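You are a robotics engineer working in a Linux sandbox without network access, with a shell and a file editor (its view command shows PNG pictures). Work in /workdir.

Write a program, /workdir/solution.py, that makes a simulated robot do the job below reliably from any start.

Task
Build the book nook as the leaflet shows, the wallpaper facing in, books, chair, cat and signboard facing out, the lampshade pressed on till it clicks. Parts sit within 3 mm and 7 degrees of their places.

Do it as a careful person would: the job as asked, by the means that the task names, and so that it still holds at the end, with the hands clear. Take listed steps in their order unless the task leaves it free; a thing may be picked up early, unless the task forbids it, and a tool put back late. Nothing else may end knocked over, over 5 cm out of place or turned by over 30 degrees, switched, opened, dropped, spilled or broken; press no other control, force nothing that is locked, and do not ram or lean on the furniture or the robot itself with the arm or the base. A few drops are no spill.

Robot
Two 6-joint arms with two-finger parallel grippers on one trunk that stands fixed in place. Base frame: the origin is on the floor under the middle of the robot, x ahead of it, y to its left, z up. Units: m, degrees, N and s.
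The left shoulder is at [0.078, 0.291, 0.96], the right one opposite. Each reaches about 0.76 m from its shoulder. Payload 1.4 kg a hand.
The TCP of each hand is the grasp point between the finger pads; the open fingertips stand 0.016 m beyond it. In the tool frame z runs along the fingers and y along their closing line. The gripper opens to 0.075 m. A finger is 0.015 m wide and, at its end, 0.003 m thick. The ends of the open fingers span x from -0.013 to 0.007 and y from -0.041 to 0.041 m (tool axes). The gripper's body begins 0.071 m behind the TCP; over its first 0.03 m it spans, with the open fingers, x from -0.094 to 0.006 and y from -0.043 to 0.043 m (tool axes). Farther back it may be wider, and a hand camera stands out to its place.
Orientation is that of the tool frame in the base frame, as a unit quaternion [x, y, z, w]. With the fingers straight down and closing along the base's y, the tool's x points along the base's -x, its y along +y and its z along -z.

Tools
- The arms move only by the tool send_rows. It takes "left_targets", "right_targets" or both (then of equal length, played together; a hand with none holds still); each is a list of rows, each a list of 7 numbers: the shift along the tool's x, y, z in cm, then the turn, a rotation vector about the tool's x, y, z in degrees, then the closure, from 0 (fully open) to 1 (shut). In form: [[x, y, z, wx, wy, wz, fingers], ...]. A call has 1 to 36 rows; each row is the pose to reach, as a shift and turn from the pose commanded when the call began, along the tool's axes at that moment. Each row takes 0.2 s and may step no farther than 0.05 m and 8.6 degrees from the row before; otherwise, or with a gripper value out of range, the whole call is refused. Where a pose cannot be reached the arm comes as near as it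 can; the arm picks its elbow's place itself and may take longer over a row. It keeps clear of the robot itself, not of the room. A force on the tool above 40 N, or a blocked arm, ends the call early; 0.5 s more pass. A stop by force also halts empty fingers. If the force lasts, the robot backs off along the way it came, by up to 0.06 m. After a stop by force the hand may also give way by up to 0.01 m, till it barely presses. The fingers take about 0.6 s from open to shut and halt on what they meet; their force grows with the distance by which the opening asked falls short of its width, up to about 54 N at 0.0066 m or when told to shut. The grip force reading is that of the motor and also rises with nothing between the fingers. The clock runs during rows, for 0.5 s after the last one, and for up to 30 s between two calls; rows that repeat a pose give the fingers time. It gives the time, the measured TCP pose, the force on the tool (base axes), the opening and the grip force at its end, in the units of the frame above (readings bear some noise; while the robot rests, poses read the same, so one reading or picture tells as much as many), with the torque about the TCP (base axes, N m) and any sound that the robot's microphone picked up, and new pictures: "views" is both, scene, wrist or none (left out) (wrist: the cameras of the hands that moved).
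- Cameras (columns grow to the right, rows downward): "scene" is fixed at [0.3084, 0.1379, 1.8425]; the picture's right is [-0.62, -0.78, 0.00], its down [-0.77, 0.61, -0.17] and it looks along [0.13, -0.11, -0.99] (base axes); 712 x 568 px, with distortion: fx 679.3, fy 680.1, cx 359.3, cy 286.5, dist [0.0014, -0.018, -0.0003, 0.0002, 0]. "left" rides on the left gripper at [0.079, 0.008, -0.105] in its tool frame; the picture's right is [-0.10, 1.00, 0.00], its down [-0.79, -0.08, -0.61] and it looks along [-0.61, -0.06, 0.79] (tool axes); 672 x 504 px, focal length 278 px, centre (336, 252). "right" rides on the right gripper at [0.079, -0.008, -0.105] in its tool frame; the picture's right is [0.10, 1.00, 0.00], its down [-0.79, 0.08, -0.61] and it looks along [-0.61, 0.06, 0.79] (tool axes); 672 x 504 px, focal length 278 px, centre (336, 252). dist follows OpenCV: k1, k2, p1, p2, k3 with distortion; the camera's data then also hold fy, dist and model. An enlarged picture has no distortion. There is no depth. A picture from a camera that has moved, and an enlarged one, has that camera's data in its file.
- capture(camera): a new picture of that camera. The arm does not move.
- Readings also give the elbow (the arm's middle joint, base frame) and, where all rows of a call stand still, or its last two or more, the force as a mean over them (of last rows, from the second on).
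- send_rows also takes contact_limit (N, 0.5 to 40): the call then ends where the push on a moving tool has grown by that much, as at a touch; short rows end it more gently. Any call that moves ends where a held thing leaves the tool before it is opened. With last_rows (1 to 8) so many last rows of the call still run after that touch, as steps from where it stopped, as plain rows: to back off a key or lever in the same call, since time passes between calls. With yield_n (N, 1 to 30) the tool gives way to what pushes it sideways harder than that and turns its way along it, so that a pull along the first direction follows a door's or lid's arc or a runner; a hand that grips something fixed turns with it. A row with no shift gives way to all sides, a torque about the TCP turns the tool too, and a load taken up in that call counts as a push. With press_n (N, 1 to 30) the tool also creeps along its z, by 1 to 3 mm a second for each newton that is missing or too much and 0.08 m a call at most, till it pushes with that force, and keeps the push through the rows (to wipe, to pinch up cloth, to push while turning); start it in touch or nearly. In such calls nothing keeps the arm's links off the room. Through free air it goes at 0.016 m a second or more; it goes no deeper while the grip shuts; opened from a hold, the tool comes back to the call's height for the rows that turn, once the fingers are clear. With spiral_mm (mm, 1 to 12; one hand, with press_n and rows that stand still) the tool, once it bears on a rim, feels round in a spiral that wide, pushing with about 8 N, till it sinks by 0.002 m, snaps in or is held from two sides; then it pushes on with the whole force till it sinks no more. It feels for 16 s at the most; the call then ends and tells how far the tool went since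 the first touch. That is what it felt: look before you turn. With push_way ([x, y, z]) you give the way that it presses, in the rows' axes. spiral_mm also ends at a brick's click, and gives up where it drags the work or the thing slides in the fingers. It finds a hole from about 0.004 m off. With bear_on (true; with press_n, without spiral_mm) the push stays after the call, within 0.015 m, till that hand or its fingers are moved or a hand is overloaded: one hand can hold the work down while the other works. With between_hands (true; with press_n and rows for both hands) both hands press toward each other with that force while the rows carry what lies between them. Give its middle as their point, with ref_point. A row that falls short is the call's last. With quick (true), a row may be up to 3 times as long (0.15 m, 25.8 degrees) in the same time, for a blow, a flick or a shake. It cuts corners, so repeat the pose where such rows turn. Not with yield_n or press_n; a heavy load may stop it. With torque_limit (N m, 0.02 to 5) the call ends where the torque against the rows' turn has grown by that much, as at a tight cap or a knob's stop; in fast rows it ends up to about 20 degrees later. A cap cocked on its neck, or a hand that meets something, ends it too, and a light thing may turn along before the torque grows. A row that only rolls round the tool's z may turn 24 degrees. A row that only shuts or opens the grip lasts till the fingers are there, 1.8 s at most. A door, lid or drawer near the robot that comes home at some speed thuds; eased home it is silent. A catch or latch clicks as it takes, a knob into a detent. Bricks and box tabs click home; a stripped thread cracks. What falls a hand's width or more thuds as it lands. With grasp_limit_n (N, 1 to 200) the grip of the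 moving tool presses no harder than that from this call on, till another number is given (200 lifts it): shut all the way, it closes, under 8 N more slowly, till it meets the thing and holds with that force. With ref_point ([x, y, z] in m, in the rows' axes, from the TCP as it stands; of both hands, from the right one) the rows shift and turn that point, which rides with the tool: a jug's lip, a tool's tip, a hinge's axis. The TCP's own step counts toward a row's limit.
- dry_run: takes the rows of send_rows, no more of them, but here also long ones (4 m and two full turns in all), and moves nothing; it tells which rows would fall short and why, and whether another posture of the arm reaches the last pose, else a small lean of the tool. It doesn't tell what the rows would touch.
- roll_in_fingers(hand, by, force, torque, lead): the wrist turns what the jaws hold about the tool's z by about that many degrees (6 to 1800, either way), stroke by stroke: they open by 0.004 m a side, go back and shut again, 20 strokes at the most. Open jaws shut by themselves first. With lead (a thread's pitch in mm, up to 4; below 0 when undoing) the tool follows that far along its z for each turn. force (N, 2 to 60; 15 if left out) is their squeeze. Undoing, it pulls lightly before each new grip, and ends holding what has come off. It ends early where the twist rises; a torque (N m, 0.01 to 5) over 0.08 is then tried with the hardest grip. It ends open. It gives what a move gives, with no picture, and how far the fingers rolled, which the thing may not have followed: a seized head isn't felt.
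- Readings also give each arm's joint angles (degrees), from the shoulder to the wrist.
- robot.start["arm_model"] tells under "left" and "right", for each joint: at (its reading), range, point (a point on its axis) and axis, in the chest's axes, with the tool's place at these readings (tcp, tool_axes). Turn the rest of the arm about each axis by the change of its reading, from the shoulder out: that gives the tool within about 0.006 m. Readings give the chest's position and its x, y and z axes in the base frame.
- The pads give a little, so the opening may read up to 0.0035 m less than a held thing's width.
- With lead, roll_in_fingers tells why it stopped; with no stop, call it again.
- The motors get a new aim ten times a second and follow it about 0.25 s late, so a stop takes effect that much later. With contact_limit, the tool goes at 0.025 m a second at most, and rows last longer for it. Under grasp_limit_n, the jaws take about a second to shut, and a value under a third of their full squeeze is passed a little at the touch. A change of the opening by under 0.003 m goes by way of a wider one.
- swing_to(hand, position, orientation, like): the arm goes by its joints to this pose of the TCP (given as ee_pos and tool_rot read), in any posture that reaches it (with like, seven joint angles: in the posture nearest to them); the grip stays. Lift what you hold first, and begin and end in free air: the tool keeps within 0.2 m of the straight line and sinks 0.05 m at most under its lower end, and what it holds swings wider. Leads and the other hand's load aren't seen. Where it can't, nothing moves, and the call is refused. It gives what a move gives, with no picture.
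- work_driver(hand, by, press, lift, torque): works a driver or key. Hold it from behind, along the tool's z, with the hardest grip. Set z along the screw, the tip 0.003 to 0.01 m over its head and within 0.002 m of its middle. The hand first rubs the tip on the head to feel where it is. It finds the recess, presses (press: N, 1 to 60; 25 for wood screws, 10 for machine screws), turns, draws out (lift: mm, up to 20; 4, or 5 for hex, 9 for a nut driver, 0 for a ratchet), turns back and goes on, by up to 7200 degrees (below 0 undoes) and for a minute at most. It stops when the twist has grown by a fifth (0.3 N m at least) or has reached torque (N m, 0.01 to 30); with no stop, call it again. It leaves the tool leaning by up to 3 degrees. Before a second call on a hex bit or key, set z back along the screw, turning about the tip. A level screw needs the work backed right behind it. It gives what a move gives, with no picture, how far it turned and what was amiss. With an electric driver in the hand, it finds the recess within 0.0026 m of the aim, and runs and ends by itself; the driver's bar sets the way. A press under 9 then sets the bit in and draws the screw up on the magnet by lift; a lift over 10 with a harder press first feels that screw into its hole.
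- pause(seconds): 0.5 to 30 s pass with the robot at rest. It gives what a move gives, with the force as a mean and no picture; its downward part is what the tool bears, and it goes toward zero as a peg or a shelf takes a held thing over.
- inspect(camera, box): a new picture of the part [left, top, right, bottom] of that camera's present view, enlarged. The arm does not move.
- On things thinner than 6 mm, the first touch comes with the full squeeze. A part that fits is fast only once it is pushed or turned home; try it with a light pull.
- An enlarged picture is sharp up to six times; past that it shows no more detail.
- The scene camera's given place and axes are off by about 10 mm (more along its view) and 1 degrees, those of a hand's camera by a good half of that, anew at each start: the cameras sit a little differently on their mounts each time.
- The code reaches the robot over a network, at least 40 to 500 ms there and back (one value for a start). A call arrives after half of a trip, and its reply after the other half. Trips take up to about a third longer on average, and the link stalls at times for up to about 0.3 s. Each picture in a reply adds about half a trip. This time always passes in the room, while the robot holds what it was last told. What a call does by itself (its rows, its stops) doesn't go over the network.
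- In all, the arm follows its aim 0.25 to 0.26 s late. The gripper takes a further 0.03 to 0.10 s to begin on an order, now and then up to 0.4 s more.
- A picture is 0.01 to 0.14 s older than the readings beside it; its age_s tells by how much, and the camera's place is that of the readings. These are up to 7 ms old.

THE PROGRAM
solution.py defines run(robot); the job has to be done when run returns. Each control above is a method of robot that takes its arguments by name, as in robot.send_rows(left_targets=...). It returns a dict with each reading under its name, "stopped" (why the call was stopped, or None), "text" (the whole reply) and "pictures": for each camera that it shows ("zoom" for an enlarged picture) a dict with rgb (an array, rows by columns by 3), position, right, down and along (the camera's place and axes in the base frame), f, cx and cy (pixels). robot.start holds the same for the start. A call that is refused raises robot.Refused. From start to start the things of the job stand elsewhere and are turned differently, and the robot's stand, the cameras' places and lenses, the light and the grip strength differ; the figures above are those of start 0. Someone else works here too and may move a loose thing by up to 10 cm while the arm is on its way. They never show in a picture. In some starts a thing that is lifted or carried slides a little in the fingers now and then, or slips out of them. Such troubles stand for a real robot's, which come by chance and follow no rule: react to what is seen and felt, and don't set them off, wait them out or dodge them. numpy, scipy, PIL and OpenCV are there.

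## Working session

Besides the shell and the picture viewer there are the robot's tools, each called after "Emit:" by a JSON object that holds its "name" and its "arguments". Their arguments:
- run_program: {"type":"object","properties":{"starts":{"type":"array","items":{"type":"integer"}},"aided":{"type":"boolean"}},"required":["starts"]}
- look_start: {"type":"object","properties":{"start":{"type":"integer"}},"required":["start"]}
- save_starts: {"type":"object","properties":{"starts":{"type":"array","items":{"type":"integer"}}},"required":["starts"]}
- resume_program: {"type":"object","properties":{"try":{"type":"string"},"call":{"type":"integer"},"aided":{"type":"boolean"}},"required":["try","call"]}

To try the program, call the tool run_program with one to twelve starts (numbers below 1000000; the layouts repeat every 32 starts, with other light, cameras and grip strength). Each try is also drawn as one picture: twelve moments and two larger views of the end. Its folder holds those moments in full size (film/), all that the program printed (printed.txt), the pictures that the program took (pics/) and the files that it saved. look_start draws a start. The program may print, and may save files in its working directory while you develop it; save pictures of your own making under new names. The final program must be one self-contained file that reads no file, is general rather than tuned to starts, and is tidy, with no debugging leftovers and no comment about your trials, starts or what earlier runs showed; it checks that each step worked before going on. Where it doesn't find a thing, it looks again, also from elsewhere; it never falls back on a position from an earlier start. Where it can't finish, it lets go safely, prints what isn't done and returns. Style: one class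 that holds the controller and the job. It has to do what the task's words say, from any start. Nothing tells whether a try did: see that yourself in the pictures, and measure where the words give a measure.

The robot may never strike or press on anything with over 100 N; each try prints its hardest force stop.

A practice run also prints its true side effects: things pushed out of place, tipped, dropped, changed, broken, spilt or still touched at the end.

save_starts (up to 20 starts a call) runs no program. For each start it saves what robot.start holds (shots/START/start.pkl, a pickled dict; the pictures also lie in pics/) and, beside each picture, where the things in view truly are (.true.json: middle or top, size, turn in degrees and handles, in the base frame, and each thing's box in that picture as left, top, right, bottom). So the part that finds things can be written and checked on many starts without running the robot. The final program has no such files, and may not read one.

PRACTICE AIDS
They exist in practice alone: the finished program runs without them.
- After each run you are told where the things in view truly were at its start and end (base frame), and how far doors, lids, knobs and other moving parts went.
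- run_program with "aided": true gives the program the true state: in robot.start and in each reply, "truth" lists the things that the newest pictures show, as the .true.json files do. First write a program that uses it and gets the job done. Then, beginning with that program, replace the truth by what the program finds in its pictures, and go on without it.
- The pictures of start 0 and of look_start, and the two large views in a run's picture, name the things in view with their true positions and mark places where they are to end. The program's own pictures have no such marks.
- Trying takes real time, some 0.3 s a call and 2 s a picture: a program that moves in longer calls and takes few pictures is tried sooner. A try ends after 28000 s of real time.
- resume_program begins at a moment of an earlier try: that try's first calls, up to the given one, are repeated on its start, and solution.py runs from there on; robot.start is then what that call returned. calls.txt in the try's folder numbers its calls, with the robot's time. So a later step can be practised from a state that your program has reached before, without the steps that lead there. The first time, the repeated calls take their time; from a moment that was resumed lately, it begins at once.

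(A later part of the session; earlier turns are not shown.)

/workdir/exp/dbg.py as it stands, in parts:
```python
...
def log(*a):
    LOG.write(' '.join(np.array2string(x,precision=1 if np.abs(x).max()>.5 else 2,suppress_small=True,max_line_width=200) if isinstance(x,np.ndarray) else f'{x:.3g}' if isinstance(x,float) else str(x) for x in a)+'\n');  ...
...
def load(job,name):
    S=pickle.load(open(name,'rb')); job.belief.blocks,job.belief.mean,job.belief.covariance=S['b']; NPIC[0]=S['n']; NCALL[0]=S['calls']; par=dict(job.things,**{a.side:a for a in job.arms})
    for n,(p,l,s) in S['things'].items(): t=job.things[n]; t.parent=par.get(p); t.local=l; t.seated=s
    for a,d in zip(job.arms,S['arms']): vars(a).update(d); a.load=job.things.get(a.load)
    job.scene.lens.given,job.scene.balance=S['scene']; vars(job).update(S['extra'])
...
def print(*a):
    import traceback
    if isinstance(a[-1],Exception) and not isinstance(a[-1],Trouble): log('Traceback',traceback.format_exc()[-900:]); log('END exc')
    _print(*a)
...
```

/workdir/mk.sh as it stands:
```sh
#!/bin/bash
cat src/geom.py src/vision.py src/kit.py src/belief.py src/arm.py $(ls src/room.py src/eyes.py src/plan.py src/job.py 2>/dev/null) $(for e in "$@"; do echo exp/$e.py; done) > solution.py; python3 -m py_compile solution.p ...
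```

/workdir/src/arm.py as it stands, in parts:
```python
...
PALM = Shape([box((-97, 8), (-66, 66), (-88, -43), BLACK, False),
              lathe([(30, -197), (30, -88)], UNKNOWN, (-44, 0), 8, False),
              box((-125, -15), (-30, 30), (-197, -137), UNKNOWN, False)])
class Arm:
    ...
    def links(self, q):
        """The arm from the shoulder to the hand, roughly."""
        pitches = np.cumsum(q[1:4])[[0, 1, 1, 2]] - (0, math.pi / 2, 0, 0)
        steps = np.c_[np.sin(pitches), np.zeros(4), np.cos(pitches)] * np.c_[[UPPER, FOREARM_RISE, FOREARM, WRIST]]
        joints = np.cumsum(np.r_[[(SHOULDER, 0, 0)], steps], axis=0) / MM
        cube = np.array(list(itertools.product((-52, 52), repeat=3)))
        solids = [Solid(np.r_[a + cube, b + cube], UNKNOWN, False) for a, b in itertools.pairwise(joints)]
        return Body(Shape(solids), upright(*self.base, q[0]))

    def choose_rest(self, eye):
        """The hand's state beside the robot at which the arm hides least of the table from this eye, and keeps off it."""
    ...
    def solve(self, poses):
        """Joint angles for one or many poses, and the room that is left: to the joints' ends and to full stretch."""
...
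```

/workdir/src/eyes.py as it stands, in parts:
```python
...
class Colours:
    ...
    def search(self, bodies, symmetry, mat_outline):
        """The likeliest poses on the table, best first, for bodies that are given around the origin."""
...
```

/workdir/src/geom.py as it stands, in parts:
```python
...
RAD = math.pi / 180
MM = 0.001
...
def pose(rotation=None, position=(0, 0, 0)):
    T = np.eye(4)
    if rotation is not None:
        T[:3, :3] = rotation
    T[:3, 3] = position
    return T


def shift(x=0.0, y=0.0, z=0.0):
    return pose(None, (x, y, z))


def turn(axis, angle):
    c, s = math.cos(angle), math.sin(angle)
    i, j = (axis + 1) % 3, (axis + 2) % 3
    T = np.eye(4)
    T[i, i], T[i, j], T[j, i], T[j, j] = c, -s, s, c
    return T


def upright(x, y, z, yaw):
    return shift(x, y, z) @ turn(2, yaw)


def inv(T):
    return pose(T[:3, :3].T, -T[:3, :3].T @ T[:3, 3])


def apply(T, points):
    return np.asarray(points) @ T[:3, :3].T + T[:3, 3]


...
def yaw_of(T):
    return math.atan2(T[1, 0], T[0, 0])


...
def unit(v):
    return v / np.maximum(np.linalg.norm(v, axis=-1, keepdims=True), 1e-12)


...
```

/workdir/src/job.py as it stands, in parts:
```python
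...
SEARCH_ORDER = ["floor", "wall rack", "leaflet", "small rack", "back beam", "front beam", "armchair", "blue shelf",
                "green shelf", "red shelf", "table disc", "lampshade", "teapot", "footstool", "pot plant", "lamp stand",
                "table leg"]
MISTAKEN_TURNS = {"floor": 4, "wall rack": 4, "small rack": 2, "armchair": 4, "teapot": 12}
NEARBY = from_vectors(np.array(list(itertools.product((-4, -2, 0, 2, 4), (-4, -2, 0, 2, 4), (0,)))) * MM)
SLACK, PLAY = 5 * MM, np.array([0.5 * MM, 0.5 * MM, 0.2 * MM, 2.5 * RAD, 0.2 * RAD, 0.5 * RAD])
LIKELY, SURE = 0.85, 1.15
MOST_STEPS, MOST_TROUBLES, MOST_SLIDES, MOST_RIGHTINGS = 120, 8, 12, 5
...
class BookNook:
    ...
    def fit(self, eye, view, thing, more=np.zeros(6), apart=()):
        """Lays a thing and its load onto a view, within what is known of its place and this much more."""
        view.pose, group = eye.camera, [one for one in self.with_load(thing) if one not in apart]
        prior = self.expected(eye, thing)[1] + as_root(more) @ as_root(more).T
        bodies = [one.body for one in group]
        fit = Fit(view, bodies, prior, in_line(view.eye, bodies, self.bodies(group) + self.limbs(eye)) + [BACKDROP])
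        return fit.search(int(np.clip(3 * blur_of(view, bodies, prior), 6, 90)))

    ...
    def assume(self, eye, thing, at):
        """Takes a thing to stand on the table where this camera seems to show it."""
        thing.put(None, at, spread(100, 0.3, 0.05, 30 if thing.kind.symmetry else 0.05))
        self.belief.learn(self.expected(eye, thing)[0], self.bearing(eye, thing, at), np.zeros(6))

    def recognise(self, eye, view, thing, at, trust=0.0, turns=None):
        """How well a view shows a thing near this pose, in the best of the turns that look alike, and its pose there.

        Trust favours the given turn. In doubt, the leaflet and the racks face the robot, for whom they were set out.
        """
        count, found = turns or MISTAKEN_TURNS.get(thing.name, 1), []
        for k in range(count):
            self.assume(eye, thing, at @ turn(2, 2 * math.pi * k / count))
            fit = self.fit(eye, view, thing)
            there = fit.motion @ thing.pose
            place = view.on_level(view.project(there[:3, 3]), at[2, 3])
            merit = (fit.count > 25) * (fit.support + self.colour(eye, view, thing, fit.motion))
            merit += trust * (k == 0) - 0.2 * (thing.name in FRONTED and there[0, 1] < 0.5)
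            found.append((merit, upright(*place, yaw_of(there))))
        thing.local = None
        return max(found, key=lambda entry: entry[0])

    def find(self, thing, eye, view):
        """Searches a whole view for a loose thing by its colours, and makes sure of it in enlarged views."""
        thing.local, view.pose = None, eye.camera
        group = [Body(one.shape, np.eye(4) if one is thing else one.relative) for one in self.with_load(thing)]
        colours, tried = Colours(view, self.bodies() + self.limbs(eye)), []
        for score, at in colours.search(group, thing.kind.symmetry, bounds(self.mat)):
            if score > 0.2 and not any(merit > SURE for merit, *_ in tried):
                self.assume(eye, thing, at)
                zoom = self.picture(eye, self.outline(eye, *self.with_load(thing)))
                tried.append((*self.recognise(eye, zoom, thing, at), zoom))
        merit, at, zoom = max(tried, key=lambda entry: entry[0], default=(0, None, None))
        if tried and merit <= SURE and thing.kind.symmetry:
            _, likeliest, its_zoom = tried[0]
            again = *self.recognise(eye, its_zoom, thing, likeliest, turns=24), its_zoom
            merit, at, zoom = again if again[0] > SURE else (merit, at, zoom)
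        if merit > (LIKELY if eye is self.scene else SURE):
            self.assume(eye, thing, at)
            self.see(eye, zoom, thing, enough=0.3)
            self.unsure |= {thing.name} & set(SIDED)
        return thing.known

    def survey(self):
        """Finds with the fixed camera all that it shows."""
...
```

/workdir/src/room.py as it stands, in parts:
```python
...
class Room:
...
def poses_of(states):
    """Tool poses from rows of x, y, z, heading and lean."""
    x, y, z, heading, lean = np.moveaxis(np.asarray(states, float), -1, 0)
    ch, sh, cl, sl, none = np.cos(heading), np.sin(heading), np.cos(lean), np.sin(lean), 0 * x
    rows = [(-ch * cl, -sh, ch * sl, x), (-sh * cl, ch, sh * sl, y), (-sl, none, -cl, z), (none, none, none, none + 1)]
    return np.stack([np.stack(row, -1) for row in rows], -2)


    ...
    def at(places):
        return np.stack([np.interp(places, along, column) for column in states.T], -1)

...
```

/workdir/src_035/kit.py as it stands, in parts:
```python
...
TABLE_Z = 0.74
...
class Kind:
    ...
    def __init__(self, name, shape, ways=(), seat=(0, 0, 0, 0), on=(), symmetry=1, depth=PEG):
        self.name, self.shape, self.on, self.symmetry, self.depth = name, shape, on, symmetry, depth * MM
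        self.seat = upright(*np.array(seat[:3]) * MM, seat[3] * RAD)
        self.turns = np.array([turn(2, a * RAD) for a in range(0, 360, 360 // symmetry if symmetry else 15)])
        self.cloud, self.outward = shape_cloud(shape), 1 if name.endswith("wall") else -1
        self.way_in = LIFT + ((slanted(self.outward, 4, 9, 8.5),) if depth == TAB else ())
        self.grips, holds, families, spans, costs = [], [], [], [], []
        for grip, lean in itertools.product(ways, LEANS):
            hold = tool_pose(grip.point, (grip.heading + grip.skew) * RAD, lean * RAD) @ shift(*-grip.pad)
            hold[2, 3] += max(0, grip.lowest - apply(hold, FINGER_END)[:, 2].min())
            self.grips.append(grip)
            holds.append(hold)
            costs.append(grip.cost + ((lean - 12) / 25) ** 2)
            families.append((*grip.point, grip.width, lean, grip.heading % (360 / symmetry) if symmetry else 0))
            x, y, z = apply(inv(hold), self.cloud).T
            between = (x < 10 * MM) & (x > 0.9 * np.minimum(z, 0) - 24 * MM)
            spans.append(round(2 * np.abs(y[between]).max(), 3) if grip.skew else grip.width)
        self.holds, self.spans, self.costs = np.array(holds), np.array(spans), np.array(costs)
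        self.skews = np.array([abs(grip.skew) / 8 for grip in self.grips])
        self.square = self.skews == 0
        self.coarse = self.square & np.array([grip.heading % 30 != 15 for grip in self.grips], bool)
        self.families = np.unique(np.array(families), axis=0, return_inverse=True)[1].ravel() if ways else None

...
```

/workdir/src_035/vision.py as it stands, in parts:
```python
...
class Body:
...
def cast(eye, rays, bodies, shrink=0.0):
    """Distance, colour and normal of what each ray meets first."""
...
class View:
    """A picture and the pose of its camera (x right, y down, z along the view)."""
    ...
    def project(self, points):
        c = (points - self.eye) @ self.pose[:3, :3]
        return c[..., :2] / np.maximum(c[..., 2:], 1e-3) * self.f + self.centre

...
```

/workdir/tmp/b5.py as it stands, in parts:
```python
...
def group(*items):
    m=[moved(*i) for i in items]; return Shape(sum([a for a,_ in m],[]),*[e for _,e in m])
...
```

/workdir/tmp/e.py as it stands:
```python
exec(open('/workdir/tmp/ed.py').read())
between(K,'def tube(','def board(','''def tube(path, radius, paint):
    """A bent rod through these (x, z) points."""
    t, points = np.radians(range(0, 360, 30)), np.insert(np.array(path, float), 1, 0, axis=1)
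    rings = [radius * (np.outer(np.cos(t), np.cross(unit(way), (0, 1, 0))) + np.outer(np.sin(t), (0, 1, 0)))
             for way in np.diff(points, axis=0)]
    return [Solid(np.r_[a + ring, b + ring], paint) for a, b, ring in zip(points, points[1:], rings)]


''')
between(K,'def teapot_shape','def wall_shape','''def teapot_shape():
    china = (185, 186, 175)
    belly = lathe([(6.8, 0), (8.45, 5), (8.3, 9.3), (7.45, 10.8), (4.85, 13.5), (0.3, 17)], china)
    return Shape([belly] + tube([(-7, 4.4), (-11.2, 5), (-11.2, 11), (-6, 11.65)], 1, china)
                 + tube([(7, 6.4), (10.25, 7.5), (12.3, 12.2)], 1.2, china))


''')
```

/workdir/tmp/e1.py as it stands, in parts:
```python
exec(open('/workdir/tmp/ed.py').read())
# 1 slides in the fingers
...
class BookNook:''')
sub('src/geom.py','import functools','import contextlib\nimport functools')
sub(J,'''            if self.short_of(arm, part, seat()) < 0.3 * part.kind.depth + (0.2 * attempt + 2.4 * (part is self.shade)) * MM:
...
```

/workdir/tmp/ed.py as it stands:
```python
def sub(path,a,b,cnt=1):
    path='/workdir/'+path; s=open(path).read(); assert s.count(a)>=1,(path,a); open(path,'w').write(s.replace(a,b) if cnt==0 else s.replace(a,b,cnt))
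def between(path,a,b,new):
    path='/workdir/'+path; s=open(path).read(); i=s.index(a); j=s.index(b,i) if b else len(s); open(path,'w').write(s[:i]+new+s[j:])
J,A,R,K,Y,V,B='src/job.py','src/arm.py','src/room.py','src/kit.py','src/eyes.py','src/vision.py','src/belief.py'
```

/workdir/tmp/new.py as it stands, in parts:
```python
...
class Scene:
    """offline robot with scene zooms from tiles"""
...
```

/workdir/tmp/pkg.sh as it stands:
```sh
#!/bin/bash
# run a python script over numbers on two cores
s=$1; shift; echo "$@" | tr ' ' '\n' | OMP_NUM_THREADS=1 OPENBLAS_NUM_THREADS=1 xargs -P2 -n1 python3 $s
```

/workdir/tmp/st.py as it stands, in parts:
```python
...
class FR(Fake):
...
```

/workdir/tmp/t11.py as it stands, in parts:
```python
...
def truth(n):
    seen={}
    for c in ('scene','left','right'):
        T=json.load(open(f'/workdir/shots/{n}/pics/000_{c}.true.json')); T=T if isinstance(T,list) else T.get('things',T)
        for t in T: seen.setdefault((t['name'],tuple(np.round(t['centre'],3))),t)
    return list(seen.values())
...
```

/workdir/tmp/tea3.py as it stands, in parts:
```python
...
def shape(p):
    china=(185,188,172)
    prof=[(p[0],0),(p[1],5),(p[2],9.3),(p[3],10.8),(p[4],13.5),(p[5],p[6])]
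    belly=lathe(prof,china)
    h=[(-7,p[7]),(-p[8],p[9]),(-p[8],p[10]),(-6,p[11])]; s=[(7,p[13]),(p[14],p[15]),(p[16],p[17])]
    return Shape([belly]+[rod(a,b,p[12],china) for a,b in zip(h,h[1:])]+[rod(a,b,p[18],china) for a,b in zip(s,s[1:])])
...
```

```bash
cd /workdir && cat > tmp/r1.py <<'EOF'
exec(open('/workdir/tmp/st.py').read())
import re
from PIL import Image
S={}
for f in glob.glob('/workdir/runs/*_start*/pics/000_scene.json')+glob.glob('/workdir/shots/*/pics/*scene.json'):
    if 'true' in f: continue
    n=int(re.search(r'(?:start|shots/)(\d+)',f).group(1)); S[n]=np.array(json.load(open(f))['position'])
job=BookNook(FR(32))
table = np.stack(np.meshgrid(np.arange(0.28, 0.73, 0.02), np.arange(-0.4, 0.51, 0.02), TABLE_Z), -1).reshape(-1, 3)
for n in sorted(S):
    o=[]
    for arm in job.arms:
        r=arm.choose_rest(S[n]); T=poses_of(r); q=arm.solve(T)[0]
        h=np.isfinite(cast(S[n],unit(table-S[n]),[arm.links(q),Body(PALM,T)])[0]).mean()
        r0=np.array([0.045, 0.535, 1.02, 94 * RAD, 0.05]) * ((1, 1, 1, 1, 1) if arm.side=='left' else (1, -1, 1, -1, 1)); T0=poses_of(r0)
        h0=np.isfinite(cast(S[n],unit(table-S[n]),[arm.links(arm.solve(T0)[0]),Body(PALM,T0)])[0]).mean()
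        o.append(f'{r[3]/RAD:.0f} hid {h:.2f} (was {h0:.2f})')
    if any(not x.startswith(('94 hid 0.00','-94 hid 0.00')) for x in o): print(n,S[n].round(2),o)
ims=[]
for n in (20,21):
    d=f'/workdir/runs/036_start{n}'; f=sorted(glob.glob(f'{d}/pics/*_zoom.png'))[0]; P=json.load(open(f[:-4]+'.json')); P['rgb']=np.array(Image.open(f))[...,:3]; v=View(P); im=P['rgb'][...,::-1].copy()
    for arm in job.arms:
        r0=np.array([0.045, 0.535, 1.02, 94 * RAD, 0.05]) * ((1, 1, 1, 1, 1) if arm.side=='left' else (1, -1, 1, -1, 1)); T0=poses_of(r0)
        for b in (arm.links(arm.solve(T0)[0]),Body(PALM,T0)):
            for s in b.shape.solids:
                p=apply(b.pose,s.points)
                if ((p-v.eye)@v.pose[:3,2]).max()>.02: cv2.polylines(im,[cv2.convexHull(np.int32(np.clip(v.project(p),-2e4,2e4)))],True,(0,255,255))
    ims.append(cv2.resize(im,(712,568)))
cv2.imwrite('/workdir/tmp/a.png',np.hstack(ims))
EOF
python3 tmp/r1.py
```

```text
20 [-0.11  0.89  1.63] ['110 hid 0.05 (was 0.33)', '-94 hid 0.00 (was 0.00)']
21 [ 0.01 -0.69  1.13] ['94 hid 0.00 (was 0.00)', '-60 hid 0.14 (was 0.90)']
```

View /workdir/tmp/a.png

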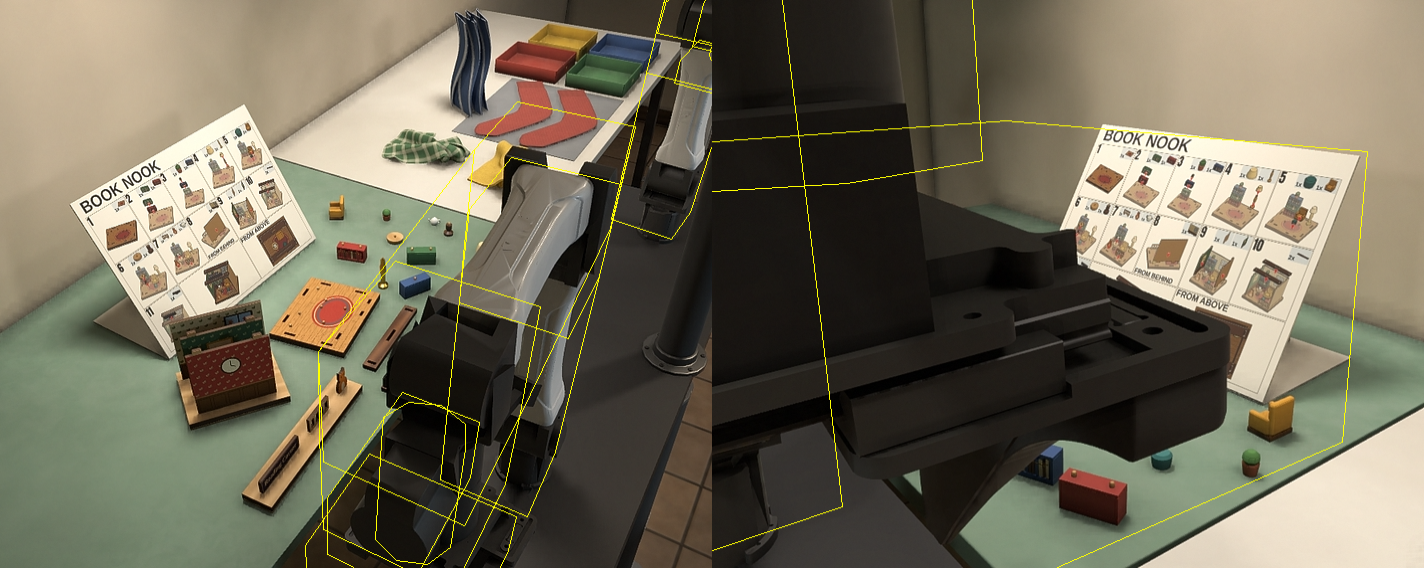

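```bash
cd /workdir && sed -i 's/itertools.product((-52, 52), repeat=3)/itertools.product((-45, 45), repeat=3)/' src/arm.py && grep -l "survey" tmp/*.py | head; cat > tmp/sv.py <<'EOF'
exec(open('/workdir/tmp/new.py').read())
Scene.Refused=KeyError
for n in map(int,sys.argv[1:]):
    r=Scene(n); job=BookNook(r); M=[]
    old=job.recognise
    def rec(eye,view,thing,at,trust=0.0,turns=None):
        x=old(eye,view,thing,at,trust,turns); M.append(f'{thing.name[:5]}{"*" if turns else ""} {x[0]:.2f}') if x[0]<1.15 or turns else 0; return x
    job.recognise=rec
    for a in job.arms: a.angles=a.solve(poses_of(a.rest))[0]
    t=time.time(); job.survey(); t=time.time()-t
    L=pickle.load(open(f'/workdir/tmp/lay{n}.pkl','rb'))['poses'] if os.path.exists(f'/workdir/tmp/lay{n}.pkl') else {}
    bad=[]
    for name in SEARCH_ORDER:
        th=job.things[name]
        if not th.known: bad.append(name+' MISSING')
        elif name in L:
            c=[m for m in L if m.split()[-1]==name.split()[-1]=='beam' or m==name]
            d=min(math.dist(L[m][:2,3],th.pose[:2,3]) for m in c); y=abs(yaw_of(inv(L[name])@th.pose))/RAD
            if d>.012 or th.kind.symmetry==1 and y>10: bad.append(f'{name} {d*1e3:.0f}mm {y:.0f}deg')
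    print(n,f'{t:.0f}s',r.calls,bad,M,flush=True)
EOF
ls tmp/lay*.pkl | tr '\n' ' '; time tmp/pkg.sh tmp/sv.py 32 33 34 35 36 37 38 39 40 41 42 43; python3 tmp/w3.py 2>&1 | head -12
```

```text
tmp/t11.py
tmp/t6.py
tmp/lay14.pkl tmp/lay15.pkl tmp/lay16.pkl tmp/lay17.pkl tmp/lay18.pkl tmp/lay19.pkl tmp/lay20.pkl tmp/lay21.pkl tmp/lay32.pkl tmp/lay33.pkl tmp/lay34.pkl tmp/lay35.pkl tmp/lay36.pkl tmp/lay37.pkl tmp/lay38.pkl tmp/lay39.pkl tmp/lay40.pkl tmp/lay41.pkl tmp/lay42.pkl tmp/lay43.pkl 33 12s 20 ['wall rack 13mm 0deg', 'leaflet 517mm 83deg', 'small rack 13mm 0deg'] ['leafl 0.83', 'leafl 0.80']
32 12s 18 ['floor 14mm 0deg', 'wall rack 14mm 1deg', 'leaflet 16mm 1deg', 'small rack 13mm 0deg', 'back beam 13mm 1deg', 'front beam 13mm 0deg', 'armchair 13mm 1deg', 'blue shelf 14mm 1deg', 'green shelf 13mm 1deg', 'red shelf 15mm 1deg', 'table disc 14mm 1deg', 'lampshade 14mm 1deg', 'teapot 15mm 4deg', 'footstool 15mm 1deg', 'pot plant 13mm 1deg', 'lamp stand 14mm 1deg', 'table leg 13mm 1deg'] []
34 10s 19 ['floor 17mm 0deg', 'wall rack 16mm 0deg', 'leaflet 20mm 0deg', 'small rack 15mm 0deg', 'back beam 17mm 0deg', 'front beam 17mm 0deg', 'armchair 19mm 1deg', 'blue shelf 19mm 1deg', 'green shelf 21mm 0deg', 'red shelf 18mm 0deg', 'table disc 18mm 0deg', 'lampshade 18mm 1deg', 'teapot 18mm 0deg', 'footstool 19mm 0deg', 'pot plant 18mm 1deg', 'lamp stand 18mm 0deg', 'table leg 18mm 0deg'] ['lamps 0.56']
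35 10s 18 ['leaflet 16mm 2deg', 'small rack 7mm 178deg', 'blue shelf 5mm 178deg', 'lampshade 13mm 2deg', 'teapot 13mm 5deg'] []
36 36s 25 ['leaflet 101mm 1deg', 'small rack MISSING', 'front beam MISSING', 'footstool MISSING'] ['leafl 1.03', 'leafl 0.88', 'leafl 0.57', 'leafl 0.34', 'leafl* 1.03', 'small 0.36', 'small* 0.36', 'green 1.02', 'green 1.02', 'green 0.62', 'green 0.62', 'green* 1.03', 'lamps 0.41', 'lamps 0.38', 'lamps 0.45']
37 41s 32 ['floor MISSING', 'wall rack MISSING', 'small rack MISSING', 'back beam MISSING', 'front beam MISSING', 'armchair MISSING', 'blue shelf MISSING', 'red shelf MISSING', 'table disc MISSING', 'lampshade MISSING', 'teapot MISSING', 'footstool MISSING', 'table leg MISSING'] ['armch 0.52', 'armch 0.46', 'armch 0.28', 'armch 0.31', 'armch* 0.52', 'blue  0.59', 'blue  0.84', 'blue  0.58', 'blue  0.49', 'blue * 0.61', 'green 1.00', 'green 1.00', 'green 1.01', 'green 1.01', 'green* 1.01', 'table 0.44', 'table 0.23', 'table 0.30', 'table 0.26', 'lamps 0.48', 'lamps 0.40', 'lamps 0.45', 'lamps 0.34', 'teapo 0.51', 'teapo 0.50', 'teapo 0.64', 'teapo 0.52', 'teapo* 0.53', 'table 0.24', 'table 0.31', 'table 0.25', 'table 0.34']
38 11s 18 ['floor 12mm 1deg', 'wall rack 17mm 1deg', 'small rack 17mm 1deg', 'back beam 13mm 1deg', 'front beam 12mm 1deg', 'pot plant 13mm 1deg'] []
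40 11s 18 ['leaflet 18mm 2deg', 'small rack 5mm 178deg', 'teapot 15mm 3deg', 'table leg 21mm 2deg'] []
41 12s 18 ['floor 13mm 0deg', 'leaflet 15mm 0deg', 'back beam 13mm 0deg', 'front beam 12mm 0deg', 'armchair 14mm 1deg', 'blue shelf 14mm 0deg', 'green shelf 13mm 0deg', 'red shelf 13mm 180deg', 'table disc 13mm 0deg', 'lampshade 13mm 0deg', 'teapot 13mm 1deg', 'footstool 14mm 0deg', 'pot plant 14mm 0deg', 'lamp stand 13mm 0deg', 'table leg 13mm 0deg'] []
39 60s 37 ['floor MISSING', 'leaflet 14mm 0deg', 'small rack MISSING', 'back beam MISSING', 'front beam MISSING', 'armchair MISSING', 'blue shelf MISSING', 'green shelf MISSING', 'red shelf MISSING', 'table disc MISSING', 'lampshade MISSING', 'teapot 7mm 34deg', 'footstool MISSING', 'pot plant MISSING', 'lamp stand MISSING', 'table leg MISSING'] ['floor 0.59', 'floor* 0.59', 'wall  1.01', 'wall * 1.01', 'small 0.37', 'small 0.26', 'small* 0.36', 'back  0.71', 'back  0.50', 'back  0.71', 'back * 0.71', 'front 0.71', 'front 0.50', 'front 0.71', 'front* 0.71', 'armch 0.65', 'armch 0.64', 'armch 0.49', 'armch 0.61', 'armch* 0.68', 'green 0.37', 'green* 0.37', 'red s 0.34', 'red s* 0.35', 'table 0.54', 'table 0.45', 'table 0.18', 'table 0.47', 'lamps 0.59', 'lamps 0.47', 'lamps 0.42', 'lamps 0.60', 'teapo 0.97', 'teapo 0.62', 'teapo 0.63', 'teapo 0.58', 'teapo* 0.98', 'lamp  0.38', 'lamp  0.54', 'lamp  0.34', 'table 0.65', 'table 0.52', 'table 0.52', 'table 0.62']
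43 12s 18 ['teapot 11mm 180deg'] []
42 41s 38 ['back beam MISSING', 'front beam MISSING', 'blue shelf MISSING', 'green shelf MISSING', 'table disc MISSING', 'footstool MISSING', 'lamp stand MISSING', 'table leg MISSING'] ['back  0.76', 'back  0.73', 'back  0.82', 'back  0.71', 'back * 0.74', 'front 0.76', 'front 0.73', 'front 0.82', 'front 0.71', 'front* 0.74', 'armch 0.86', 'armch 0.86', 'armch 0.86', 'armch* 0.87', 'green 0.49', 'green 0.42', 'green 0.31', 'green 0.36', 'green* 0.58', 'red s 1.08', 'red s 1.08', 'red s 1.08', 'red s 0.52', 'red s* 1.19', 'table 0.61', 'table 0.58', 'table 0.44', 'table 0.43', 'teapo 0.88', 'teapo 0.64', 'teapo 0.68', 'teapo 0.66', 'teapo* 0.89', 'table 0.67', 'table 0.67', 'table 0.57', 'table 0.54']
[-0.07 -0.06 -0.15]
0.9940588474273682 [(np.float64(0.67), array([510.,  11., 755.,  92.])), (np.float64(0.38), array([518., 225., 755.,  67.])), (np.float64(0.27), array([542., 316., 755.,  82.])), (np.float64(0.25), array([420., 215., 755.,  87.]))]
true (np.float64(0.6753499798303346), array([[-0.03, -1.  , -0.  ,  0.51],
       [ 1.  , -0.03,  0.  ,  0.01],
       [-0.  , -0.  ,  1.  ,  0.75],
       [ 0.  ,  0.  ,  0.  ,  1.  ]]))
4 1.5547353383301838 [509.71   9.26 755.    91.8 ] 0.5493729114532471
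24 1.5710712517383034 [509.7    9.26 755.    91.8 ] 3.3921539783477783
1.0443079471588135 [(np.float64(0.62), array([ 523.,  218.,  755., -114.])), (np.float64(0.31), array([552., 283., 755.,  69.])), (np.float64(0.31), array([ 425.,  195.,  755., -178.])), (np.float64(0.24), array([394., -18., 755.,  93.]))]
true (np.float64(0.6469783952958277), array([[-0.41,  0.91, -0.  ,  0.52],
       [-0.91, -0.41,  0.  ,  0.22],
       [ 0.  ,  0.  ,  1.  ,  0.76],
real	2m24.801s
user	4m27.591s
sys	0m12.537s
```

```bash
cd /workdir && cat > tmp/r2.py <<'EOF'
exec(open('/workdir/tmp/new.py').read())
from PIL import Image
rows=[]
for n in (36,37,39,42):
    a=pickle.load(open(f'/workdir/runs/012_start{n}/D.pkl','rb'))['whole']['rgb']
    d=sorted(glob.glob(f'/workdir/runs/*_start{n}'))[-1]
    d=[x for x in sorted(glob.glob(f'/workdir/runs/*_start{n}')) if os.path.exists(x+'/log.txt') and '> survey' in open(x+'/log.txt').read()][-1]; print(d)
    b=np.array(Image.open(sorted(glob.glob(f'{d}/pics/*_zoom.png'))[0]))[...,:3]
    rows.append(np.vstack([cv2.resize(x,(445,355),interpolation=cv2.INTER_AREA) for x in (a,b)]))
cv2.imwrite('/workdir/tmp/a.png',np.hstack(rows)[...,::-1])
EOF
python3 tmp/r2.py
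```

```text
/workdir/runs/027_start36Traceback (most recent call last):
  File "/workdir/tmp/r2.py", line 8, in <module>
    b=np.array(Image.open(sorted(glob.glob(f'{d}/pics/*_zoom.png'))[0]))[...,:3]
                          ~~~~~~~~~~~~~~~~~~~~~~~~~~~~~~~~~~~~~~~~~^^^
IndexError: list index out of range
```

View /workdir/tmp/a.png

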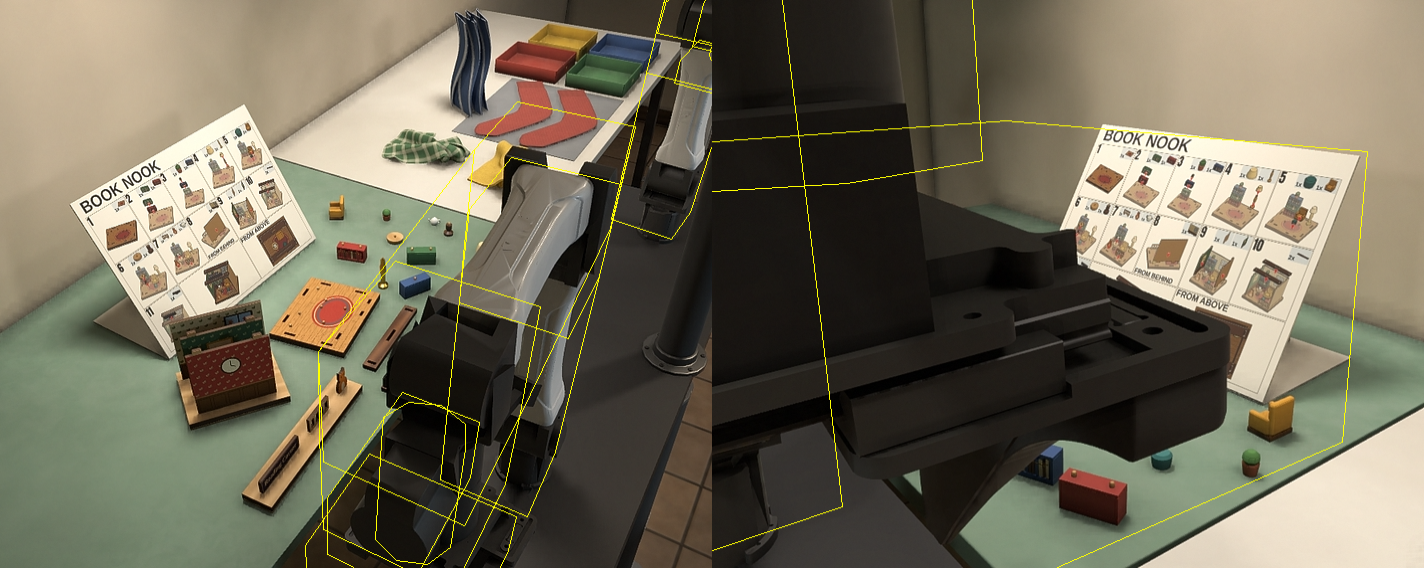

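```bash
cd /workdir && cat > tmp/r2.py <<'EOF'
import pickle,cv2,numpy as np
rows=[cv2.resize(pickle.load(open(f'/workdir/runs/012_start{n}/D.pkl','rb'))['whole']['rgb'],(445,355),interpolation=cv2.INTER_AREA) for n in (36,37,39,42)]
cv2.imwrite('/workdir/tmp/a.png',np.hstack(rows)[...,::-1])
EOF
python3 tmp/r2.py; for r in 027_start36 027_start37 027_start39 027_start42 031_start74; do echo $r; grep -a "recognise\|explore" runs/$r/log.txt | head -40 | awk '{printf "%s %s %s; ", $2,$3,$4}' | cut -c1-700; echo; done
```

```text
027_start36
floor 1.51 [515.8; wall rack 0.499; wall rack 0.509; wall rack 0.459; leaflet 1.12 [654.8; leaflet 0.871 [; leaflet 0.838 [805.8; small rack 1.54; back beam 1.6; front beam 1.59; armchair 1.48 [; blue shelf 1.57; green shelf 1.56; red shelf 1.5; table disc 1.59; lampshade 1.6 [; teapot 1.39 [473.; pot plant 1.42; lamp stand 1.24; table leg 0.388; table leg 0.451; table leg 1.5; wall rack 1.58; footstool 1.5 [; explore [] t143; armchair 1.43 [; blue shelf 1.48; green shelf 1.51; red shelf 1.38; teapot 1.14 [462.4; 

027_start37
floor 1.47 [509.3; wall rack 1.53; leaflet 1.3 [; small rack 1.46; back beam 1.56; front beam 1.57; armchair 1.5 [; blue shelf 1.25; green shelf 1.54; red shelf 1.46; table disc 1.59; lampshade 1.59 [445.3; teapot 1.43 [; footstool 1.59 [; pot plant 1.31; lamp stand 1.42; table leg 1.46; explore [] t128; armchair 1.53 [; blue shelf 0.142; blue shelf 1.24; explore [] t156; blue shelf 1.3; green shelf 1.45; red shelf 1.53; teapot 0.933 [; floor 1.09 [396.4; blue shelf 0.529; blue shelf 0.699; blue shelf 0.467; green shelf 0.549; green shelf 0.443; green shelf 0.381; red shelf 0.187; lampshade 0.474 [509.7; lampshade 0.344 [826.5; lampshade 0.38 [804.8; pot plant 0.342; pot plant 0.505; pot pla

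027_start39
floor 1.47 [557.7; wall rack 1.48; leaflet 1.39 [748.; small rack 1.47; back beam 1.55; front beam 1.55; armchair 1.58 [; blue shelf 1.21; green shelf 1.57; red shelf 1.29; table disc 1.46; lampshade 1.52 [; teapot 1.3 [; footstool 1.52 [; pot plant 1.56; lamp stand 1.45; table leg 1.58; explore [] t122; armchair 1.46 [; blue shelf 1.25; green shelf 1.38; red shelf 1.28; teapot 0.817 [452.6; 

027_start42
floor 1.53 [492.3; wall rack 1.51; leaflet 1.34 [681.4; small rack 1.56; back beam 1.6; front beam 1.6; armchair 1.48 [; blue shelf 1.58; green shelf 1.57; red shelf 1.33; table disc 1.58; lampshade 1.57 [; teapot 1.23 [; footstool 1.52 [; pot plant 1.52; lamp stand 1.43; table leg 1.49; explore [] t126; armchair 1.37 [; blue shelf 1.19; green shelf 1.55; red shelf 1.19; teapot 1.1 [; explore [] t1117; explore [] t1295; explore [] t1473; explore [] t1645; explore [] t1830; explore [] t2015; explore [] t2233; explore [] t2233; explore [] t2233; explore [] t2233; explore [] t2233; explore [] t2233; explore [] t2233; explore [] t2233; 

031_start74
floor 1.48 [519.9; wall rack 1.55; leaflet 0.98 [699.9; leaflet 0.351 [; leaflet 0.453 [779.; small rack 1.54; back beam 1.59; front beam 1.56; armchair 1.51 [; blue shelf 1.54; green shelf 1.57; red shelf 1.35; table disc 1.57; lampshade 1.57 [; teapot 1.22 [; footstool 1.51 [; pot plant 1.56; lamp stand 1.43; table leg 1.48; explore [] t91; armchair 1.38 [; blue shelf 1.11; green shelf 1.51; red shelf 1.26; teapot 0.971 [; explore [] t778; explore [] t904; explore [] t1044; floor 1.45 [; blue shelf 0.537; green shelf 0.294; red shelf 0.311; red shelf 0.298; table disc 0.456; table disc 0.4; table disc 0.357; lampshade 0.537 [; lampshade 0.561 [; lampshade 0.454 [; table leg 0.553; 
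```

View /workdir/tmp/a.png

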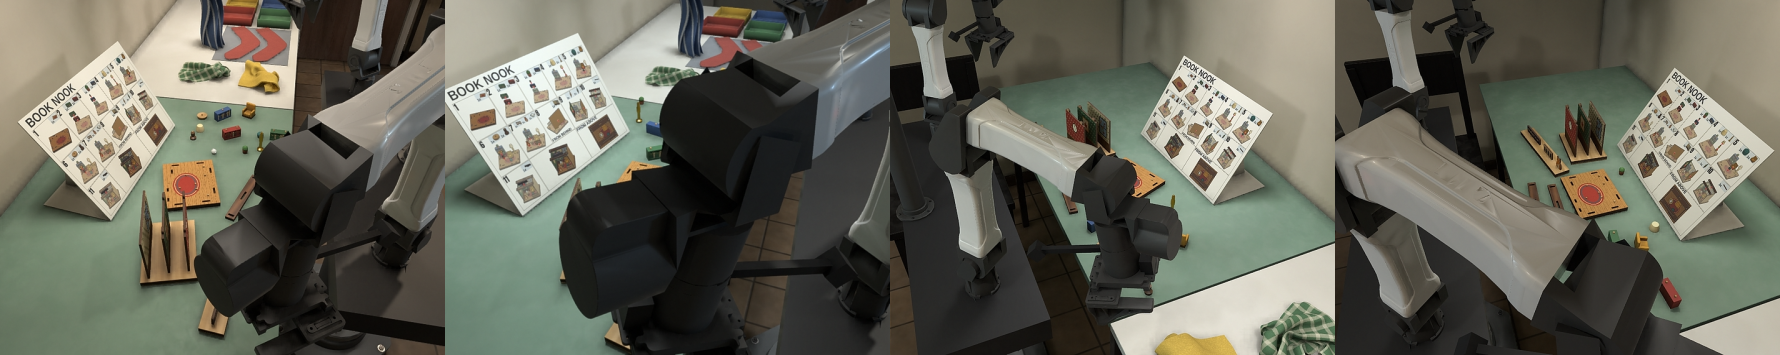

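```bash
cd /workdir && cat > tmp/r3.py <<'EOF'
exec(open('/workdir/tmp/new.py').read())
Scene.Refused=KeyError
n=36
r=Scene(n); job=BookNook(r)
print([t for t in r.truth if 'leaf' in str(t.get('name',''))] if isinstance(r.truth,list) else {k:v for k,v in r.truth.items() if 'leaf' in k})
for a in job.arms: a.angles=a.solve(poses_of(a.rest))[0]
SEARCH_ORDER[:]=SEARCH_ORDER[:3]
old=job.recognise
def rec(eye,view,thing,at,trust=0.0,turns=None):
    x=old(eye,view,thing,at,trust,turns); print(thing.name,at[:2,3],yaw_of(at)/RAD,'->',x[0],x[1][:2,3],yaw_of(x[1])/RAD); return x
job.recognise=rec
job.survey(); print(pickle.load(open(f'/workdir/tmp/lay{n}.pkl','rb'))['poses']['leaflet'][:2,3])
EOF
python3 tmp/r3.py; for d in runs/03[1-6]_start*; do echo -n "$d: "; grep -a "recognise leaflet" $d/log.txt | head -4 | sed 's/ *recognise leaflet//' | tr '\n' ';'; echo; done
```

```text
[]
floor [0.52 0.07] 107.84215755645447 -> 1.5048854936177833 [0.52 0.07] 108.43606449292304
wall rack [0.51 0.29] -75.0763591642026 -> 1.5476935709903072 [0.51 0.29] -74.1562017376302
leaflet [ 0.64 -0.05] -95.98068226429766 -> 1.0322616153041388 [ 0.65 -0.08] -96.33272077191565
leaflet [ 0.63 -0.18] -94.26967446422853 -> 0.8773733929444659 [ 0.64 -0.17] -96.3653474200714
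leaflet [0.83 0.01] 83.18167226865219 -> 0.5694985299071083 [0.8  0.04] 83.50529114116235
leaflet [0.78 0.21] -177.1786247070062 -> 0.3399761490367151 [0.76 0.21] -176.56369527874378
leaflet [ 0.65 -0.08] -96.33272077191565 -> 1.0279421478614679 [ 0.65 -0.08] -96.36402713894059
[0.65 0.02]
runs/031_start65:  1.37 [748.   33.9 740.  -96.5];
runs/031_start66:  1.48 [759.8 131.8 740.  -96.5];
runs/031_start69:  1.46 [ 707.1    7.2  740.  -100.7];
runs/031_start74:  0.98 [699.9 100.3 740.  -93.3]; 0.351 [ 606.  -152.6  740.   -23. ]; 0.453 [779.  -25.2 740.   89.3];
runs/032_start66:  1.48 [759.8 131.7 740.  -96.5];
runs/032_start69:  1.46 [ 706.7    6.8  740.  -100.7];
runs/032_start74:  0.985 [699.8 100.2 740.  -93.3]; 0.52 [ 655.1 -136.2  740.   -64.8]; 0.596 [724.  -84.8 740.  -65.2]; 0.562 [778.2 -74.2 740.   89. ];
runs/033_start66:  1.47 [760.  131.8 740.  -96.5];
runs/033_start67:  1.38 [666.3  48.6 740.  -92.1];
runs/033_start69:  1.42 [ 707.5    2.9  740.  -100.9];
runs/034_start12:  1.42 [671.3  42.3 740.  -79.5];
runs/034_start13:  1.37 [678.5  75.3 740.  -91.7];
runs/034_start66:  1.48 [760.1 131.8 740.  -96.5];
runs/036_start14:  1.44 [686.6 -60.8 740.  -79.9]; 1.37 [693.8 -42.  740.  -79. ]; 1.36 [693.8 -43.2 740.  -79.1];
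runs/036_start15:  1.44 [712.4 110.1 740.  -84.6];
runs/036_start16:  1.34 [ 691.8 -119.3  740.   -87.3];
runs/036_start17:  1.47 [710.6  85.3 740.  -90.2];
runs/036_start18:  1.43 [770.5   0.3 740.  -78.8];
runs/036_start19:  1.46 [667.  217.8 740.  -91.7];
runs/036_start20:  0.506 [ 722.3 -374.1  740.   178.7]; 1.28 [693.   59.7 740.  -91.1];
runs/036_start21:  0.0539 [ 655.4 -313.7  740.    54.5];
```

```bash
cd /workdir && cat > tmp/e2.py <<'EOF'
exec(open('/workdir/tmp/ed.py').read())
between(J,'MISTAKEN_TURNS = ','NEARBY =','''MISTAKES = {"floor": turns(4), "wall rack": turns(4), "small rack": turns(2), "armchair": turns(4), "teapot": turns(12),
            "leaflet": [shift(x * MM) for x in (0, 50, -50, 100, -100, 150, -150)]}
''')
sub('src/geom.py','def upright(','''def turns(count):
    """So many equal steps round the vertical."""
    return np.array([turn(2, 2 * math.pi * k / count) for k in range(count)])


def upright(''')
sub(K,'np.array([turn(2, a * RAD) for a in range(0, 360, 360 // symmetry if symmetry else 15)])','turns(symmetry or 24)')
between(J,'    def recognise(','            fit = self.fit(eye, view, thing)\n            there','''    def recognise(self, eye, view, thing, at, trust=0.0, mistakes=None):
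        """How well a view shows a thing near this pose, or off it by a likely mistake, and its pose there.

        Trust favours the given pose. In doubt, the leaflet and the racks face the robot, for whom they were set out.
        """
        found = []
        for k, mistake in enumerate(MISTAKES.get(thing.name, turns(1)) if mistakes is None else mistakes):
            self.assume(eye, thing, at @ mistake)
''')
sub(J,'likeliest, turns=24)','likeliest, mistakes=turns(24))')
EOF
python3 tmp/e2.py; sed -i 's/turns=None/mistakes=None/; s/trust,turns)/trust,mistakes)/; s/if turns else/if mistakes is not None else/; s/or turns else/or mistakes is not None else/' tmp/r3.py tmp/sv.py; python3 tmp/r3.py; sed -i 's/^n=36/n=33/' tmp/r3.py; python3 tmp/r3.py
```

```text
[]
floor [0.52 0.07] 107.84215755645447 -> 1.5048854936177833 [0.52 0.07] 108.43606449292304
wall rack [0.51 0.29] -75.0763591642026 -> 1.5476935709903072 [0.51 0.29] -74.1562017376302
leaflet [ 0.64 -0.05] -95.98068226429766 -> 1.266342516865925 [0.66 0.01] -96.44301973438515
[0.65 0.02]
[]
floor [ 0.56 -0.04] -174.42771429864064 -> 1.5492962444858236 [ 0.56 -0.04] -174.0856827787306
wall rack [0.61 0.22] -91.5539374266267 -> 1.5154085678573028 [0.61 0.22] -91.58173240054602
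leaflet [ 0.63 -0.45] -177.75928437003898 -> 1.0525346171364691 [ 0.54 -0.46] -179.48795369830285
leaflet [ 0.72 -0.45] -179.21162163519747 -> 1.0835673426888717 [ 0.57 -0.46] -179.48024540034842
leaflet [0.73 0.03] -95.0383400211564 -> 1.4328264580933792 [0.74 0.04] -96.97703601020093
[ 0.57 -0.46]
```

```bash
cd /workdir && cat > tmp/e3.py <<'EOF'
exec(open('/workdir/tmp/ed.py').read())
sub(J,'not any(merit > SURE for merit, *_ in tried)','not any(merit > PLAIN for merit, *_ in tried)')
sub(J,'LIKELY, SURE = 0.85, 1.15','LIKELY, SURE, PLAIN = 0.85, 1.15, 1.3')
EOF
python3 tmp/e3.py; ./mk.sh dbg; grep -ah "^END t" runs/036_*/log.txt runs/034_*/log.txt | cut -c1-60; for n in 14 15 16 17 18 19 20 21; do stat -c '%y' runs/036_start$n/log.txt | cut -c12-19; done | tr '\n' ' '; stat -c '%y' runs/036_start14/s0* | head -1; free -m; FAST=1 tmp/pkg.sh tmp/dry.py 20 21 2>&1 | cut -c1-200
```

```text
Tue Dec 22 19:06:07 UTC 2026
END t13 c79 p75 cpu34 rss247 ['red shelf', 'green shelf', 'b
END t1451 c744 p258 cpu110 rss244 ['picture wall', 'clock wa
END t1050 c562 p212 cpu83 rss203 []
END t1134 c703 p262 cpu93 rss207 []
END t1065 c608 p228 cpu84 rss218 []
END t694 c349 p150 cpu59 rss205 ['lampshade', 'armchair', 'f
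END t1096 c542 p311 cpu110 rss290 ['lampshade', 'armchair', 
END t12 c8 p4 cpu7 rss197 ['red shelf', 'green shelf', 'blue
END t450 c227 p102 cpu45 ['armchair', 'footstool', 'table le
END t565 c254 p112 cpu50 ['armchair', 'footstool', 'table le
END t1616 c786 p286 cpu108 []
18:02:44 18:47:01 18:27:28 18:32:05 18:28:58 18:15:23 18:22:45 17:59:37                total        used        free      shared  buff/cache   available
Mem:            3984         340        3299          13         591        3644
Swap:              0           0           0
20 ok sim 516s pics 157 cpu 28s 
    front be l l8 c0.2 STOW[0.52 0.46] | back bea l l8 c0.2 STOW[0.46 0.55] | floor l l15 c0.3 SLIDE[0.52 0.08]-80>[0.39 0.07]-80  | armchair r l43 c1.0 STOW[ 0.55 -0.05] | clock wa l l8 c0.2 SLIDE[0.
21 ok sim 489s pics 152 cpu 30s 
    back bea l l8 c0.2 STOW[0.52 0.46] | floor r l22 c0.3 SLIDE[0.45 0.08]-89>[0.39 0.1 ]-77  | armchair r l15 c0.6 STOW[ 0.55 -0.29] | clock wa l l8 c0.3 SLIDE[0.52 0.29]-101>[0.52 0.29]-56  | windowstat: cannot statx 'runs/036_start14/s0*': No such file or directory
```

```bash
cd /workdir && cp -r src src_037
```

```text
(no output)
```

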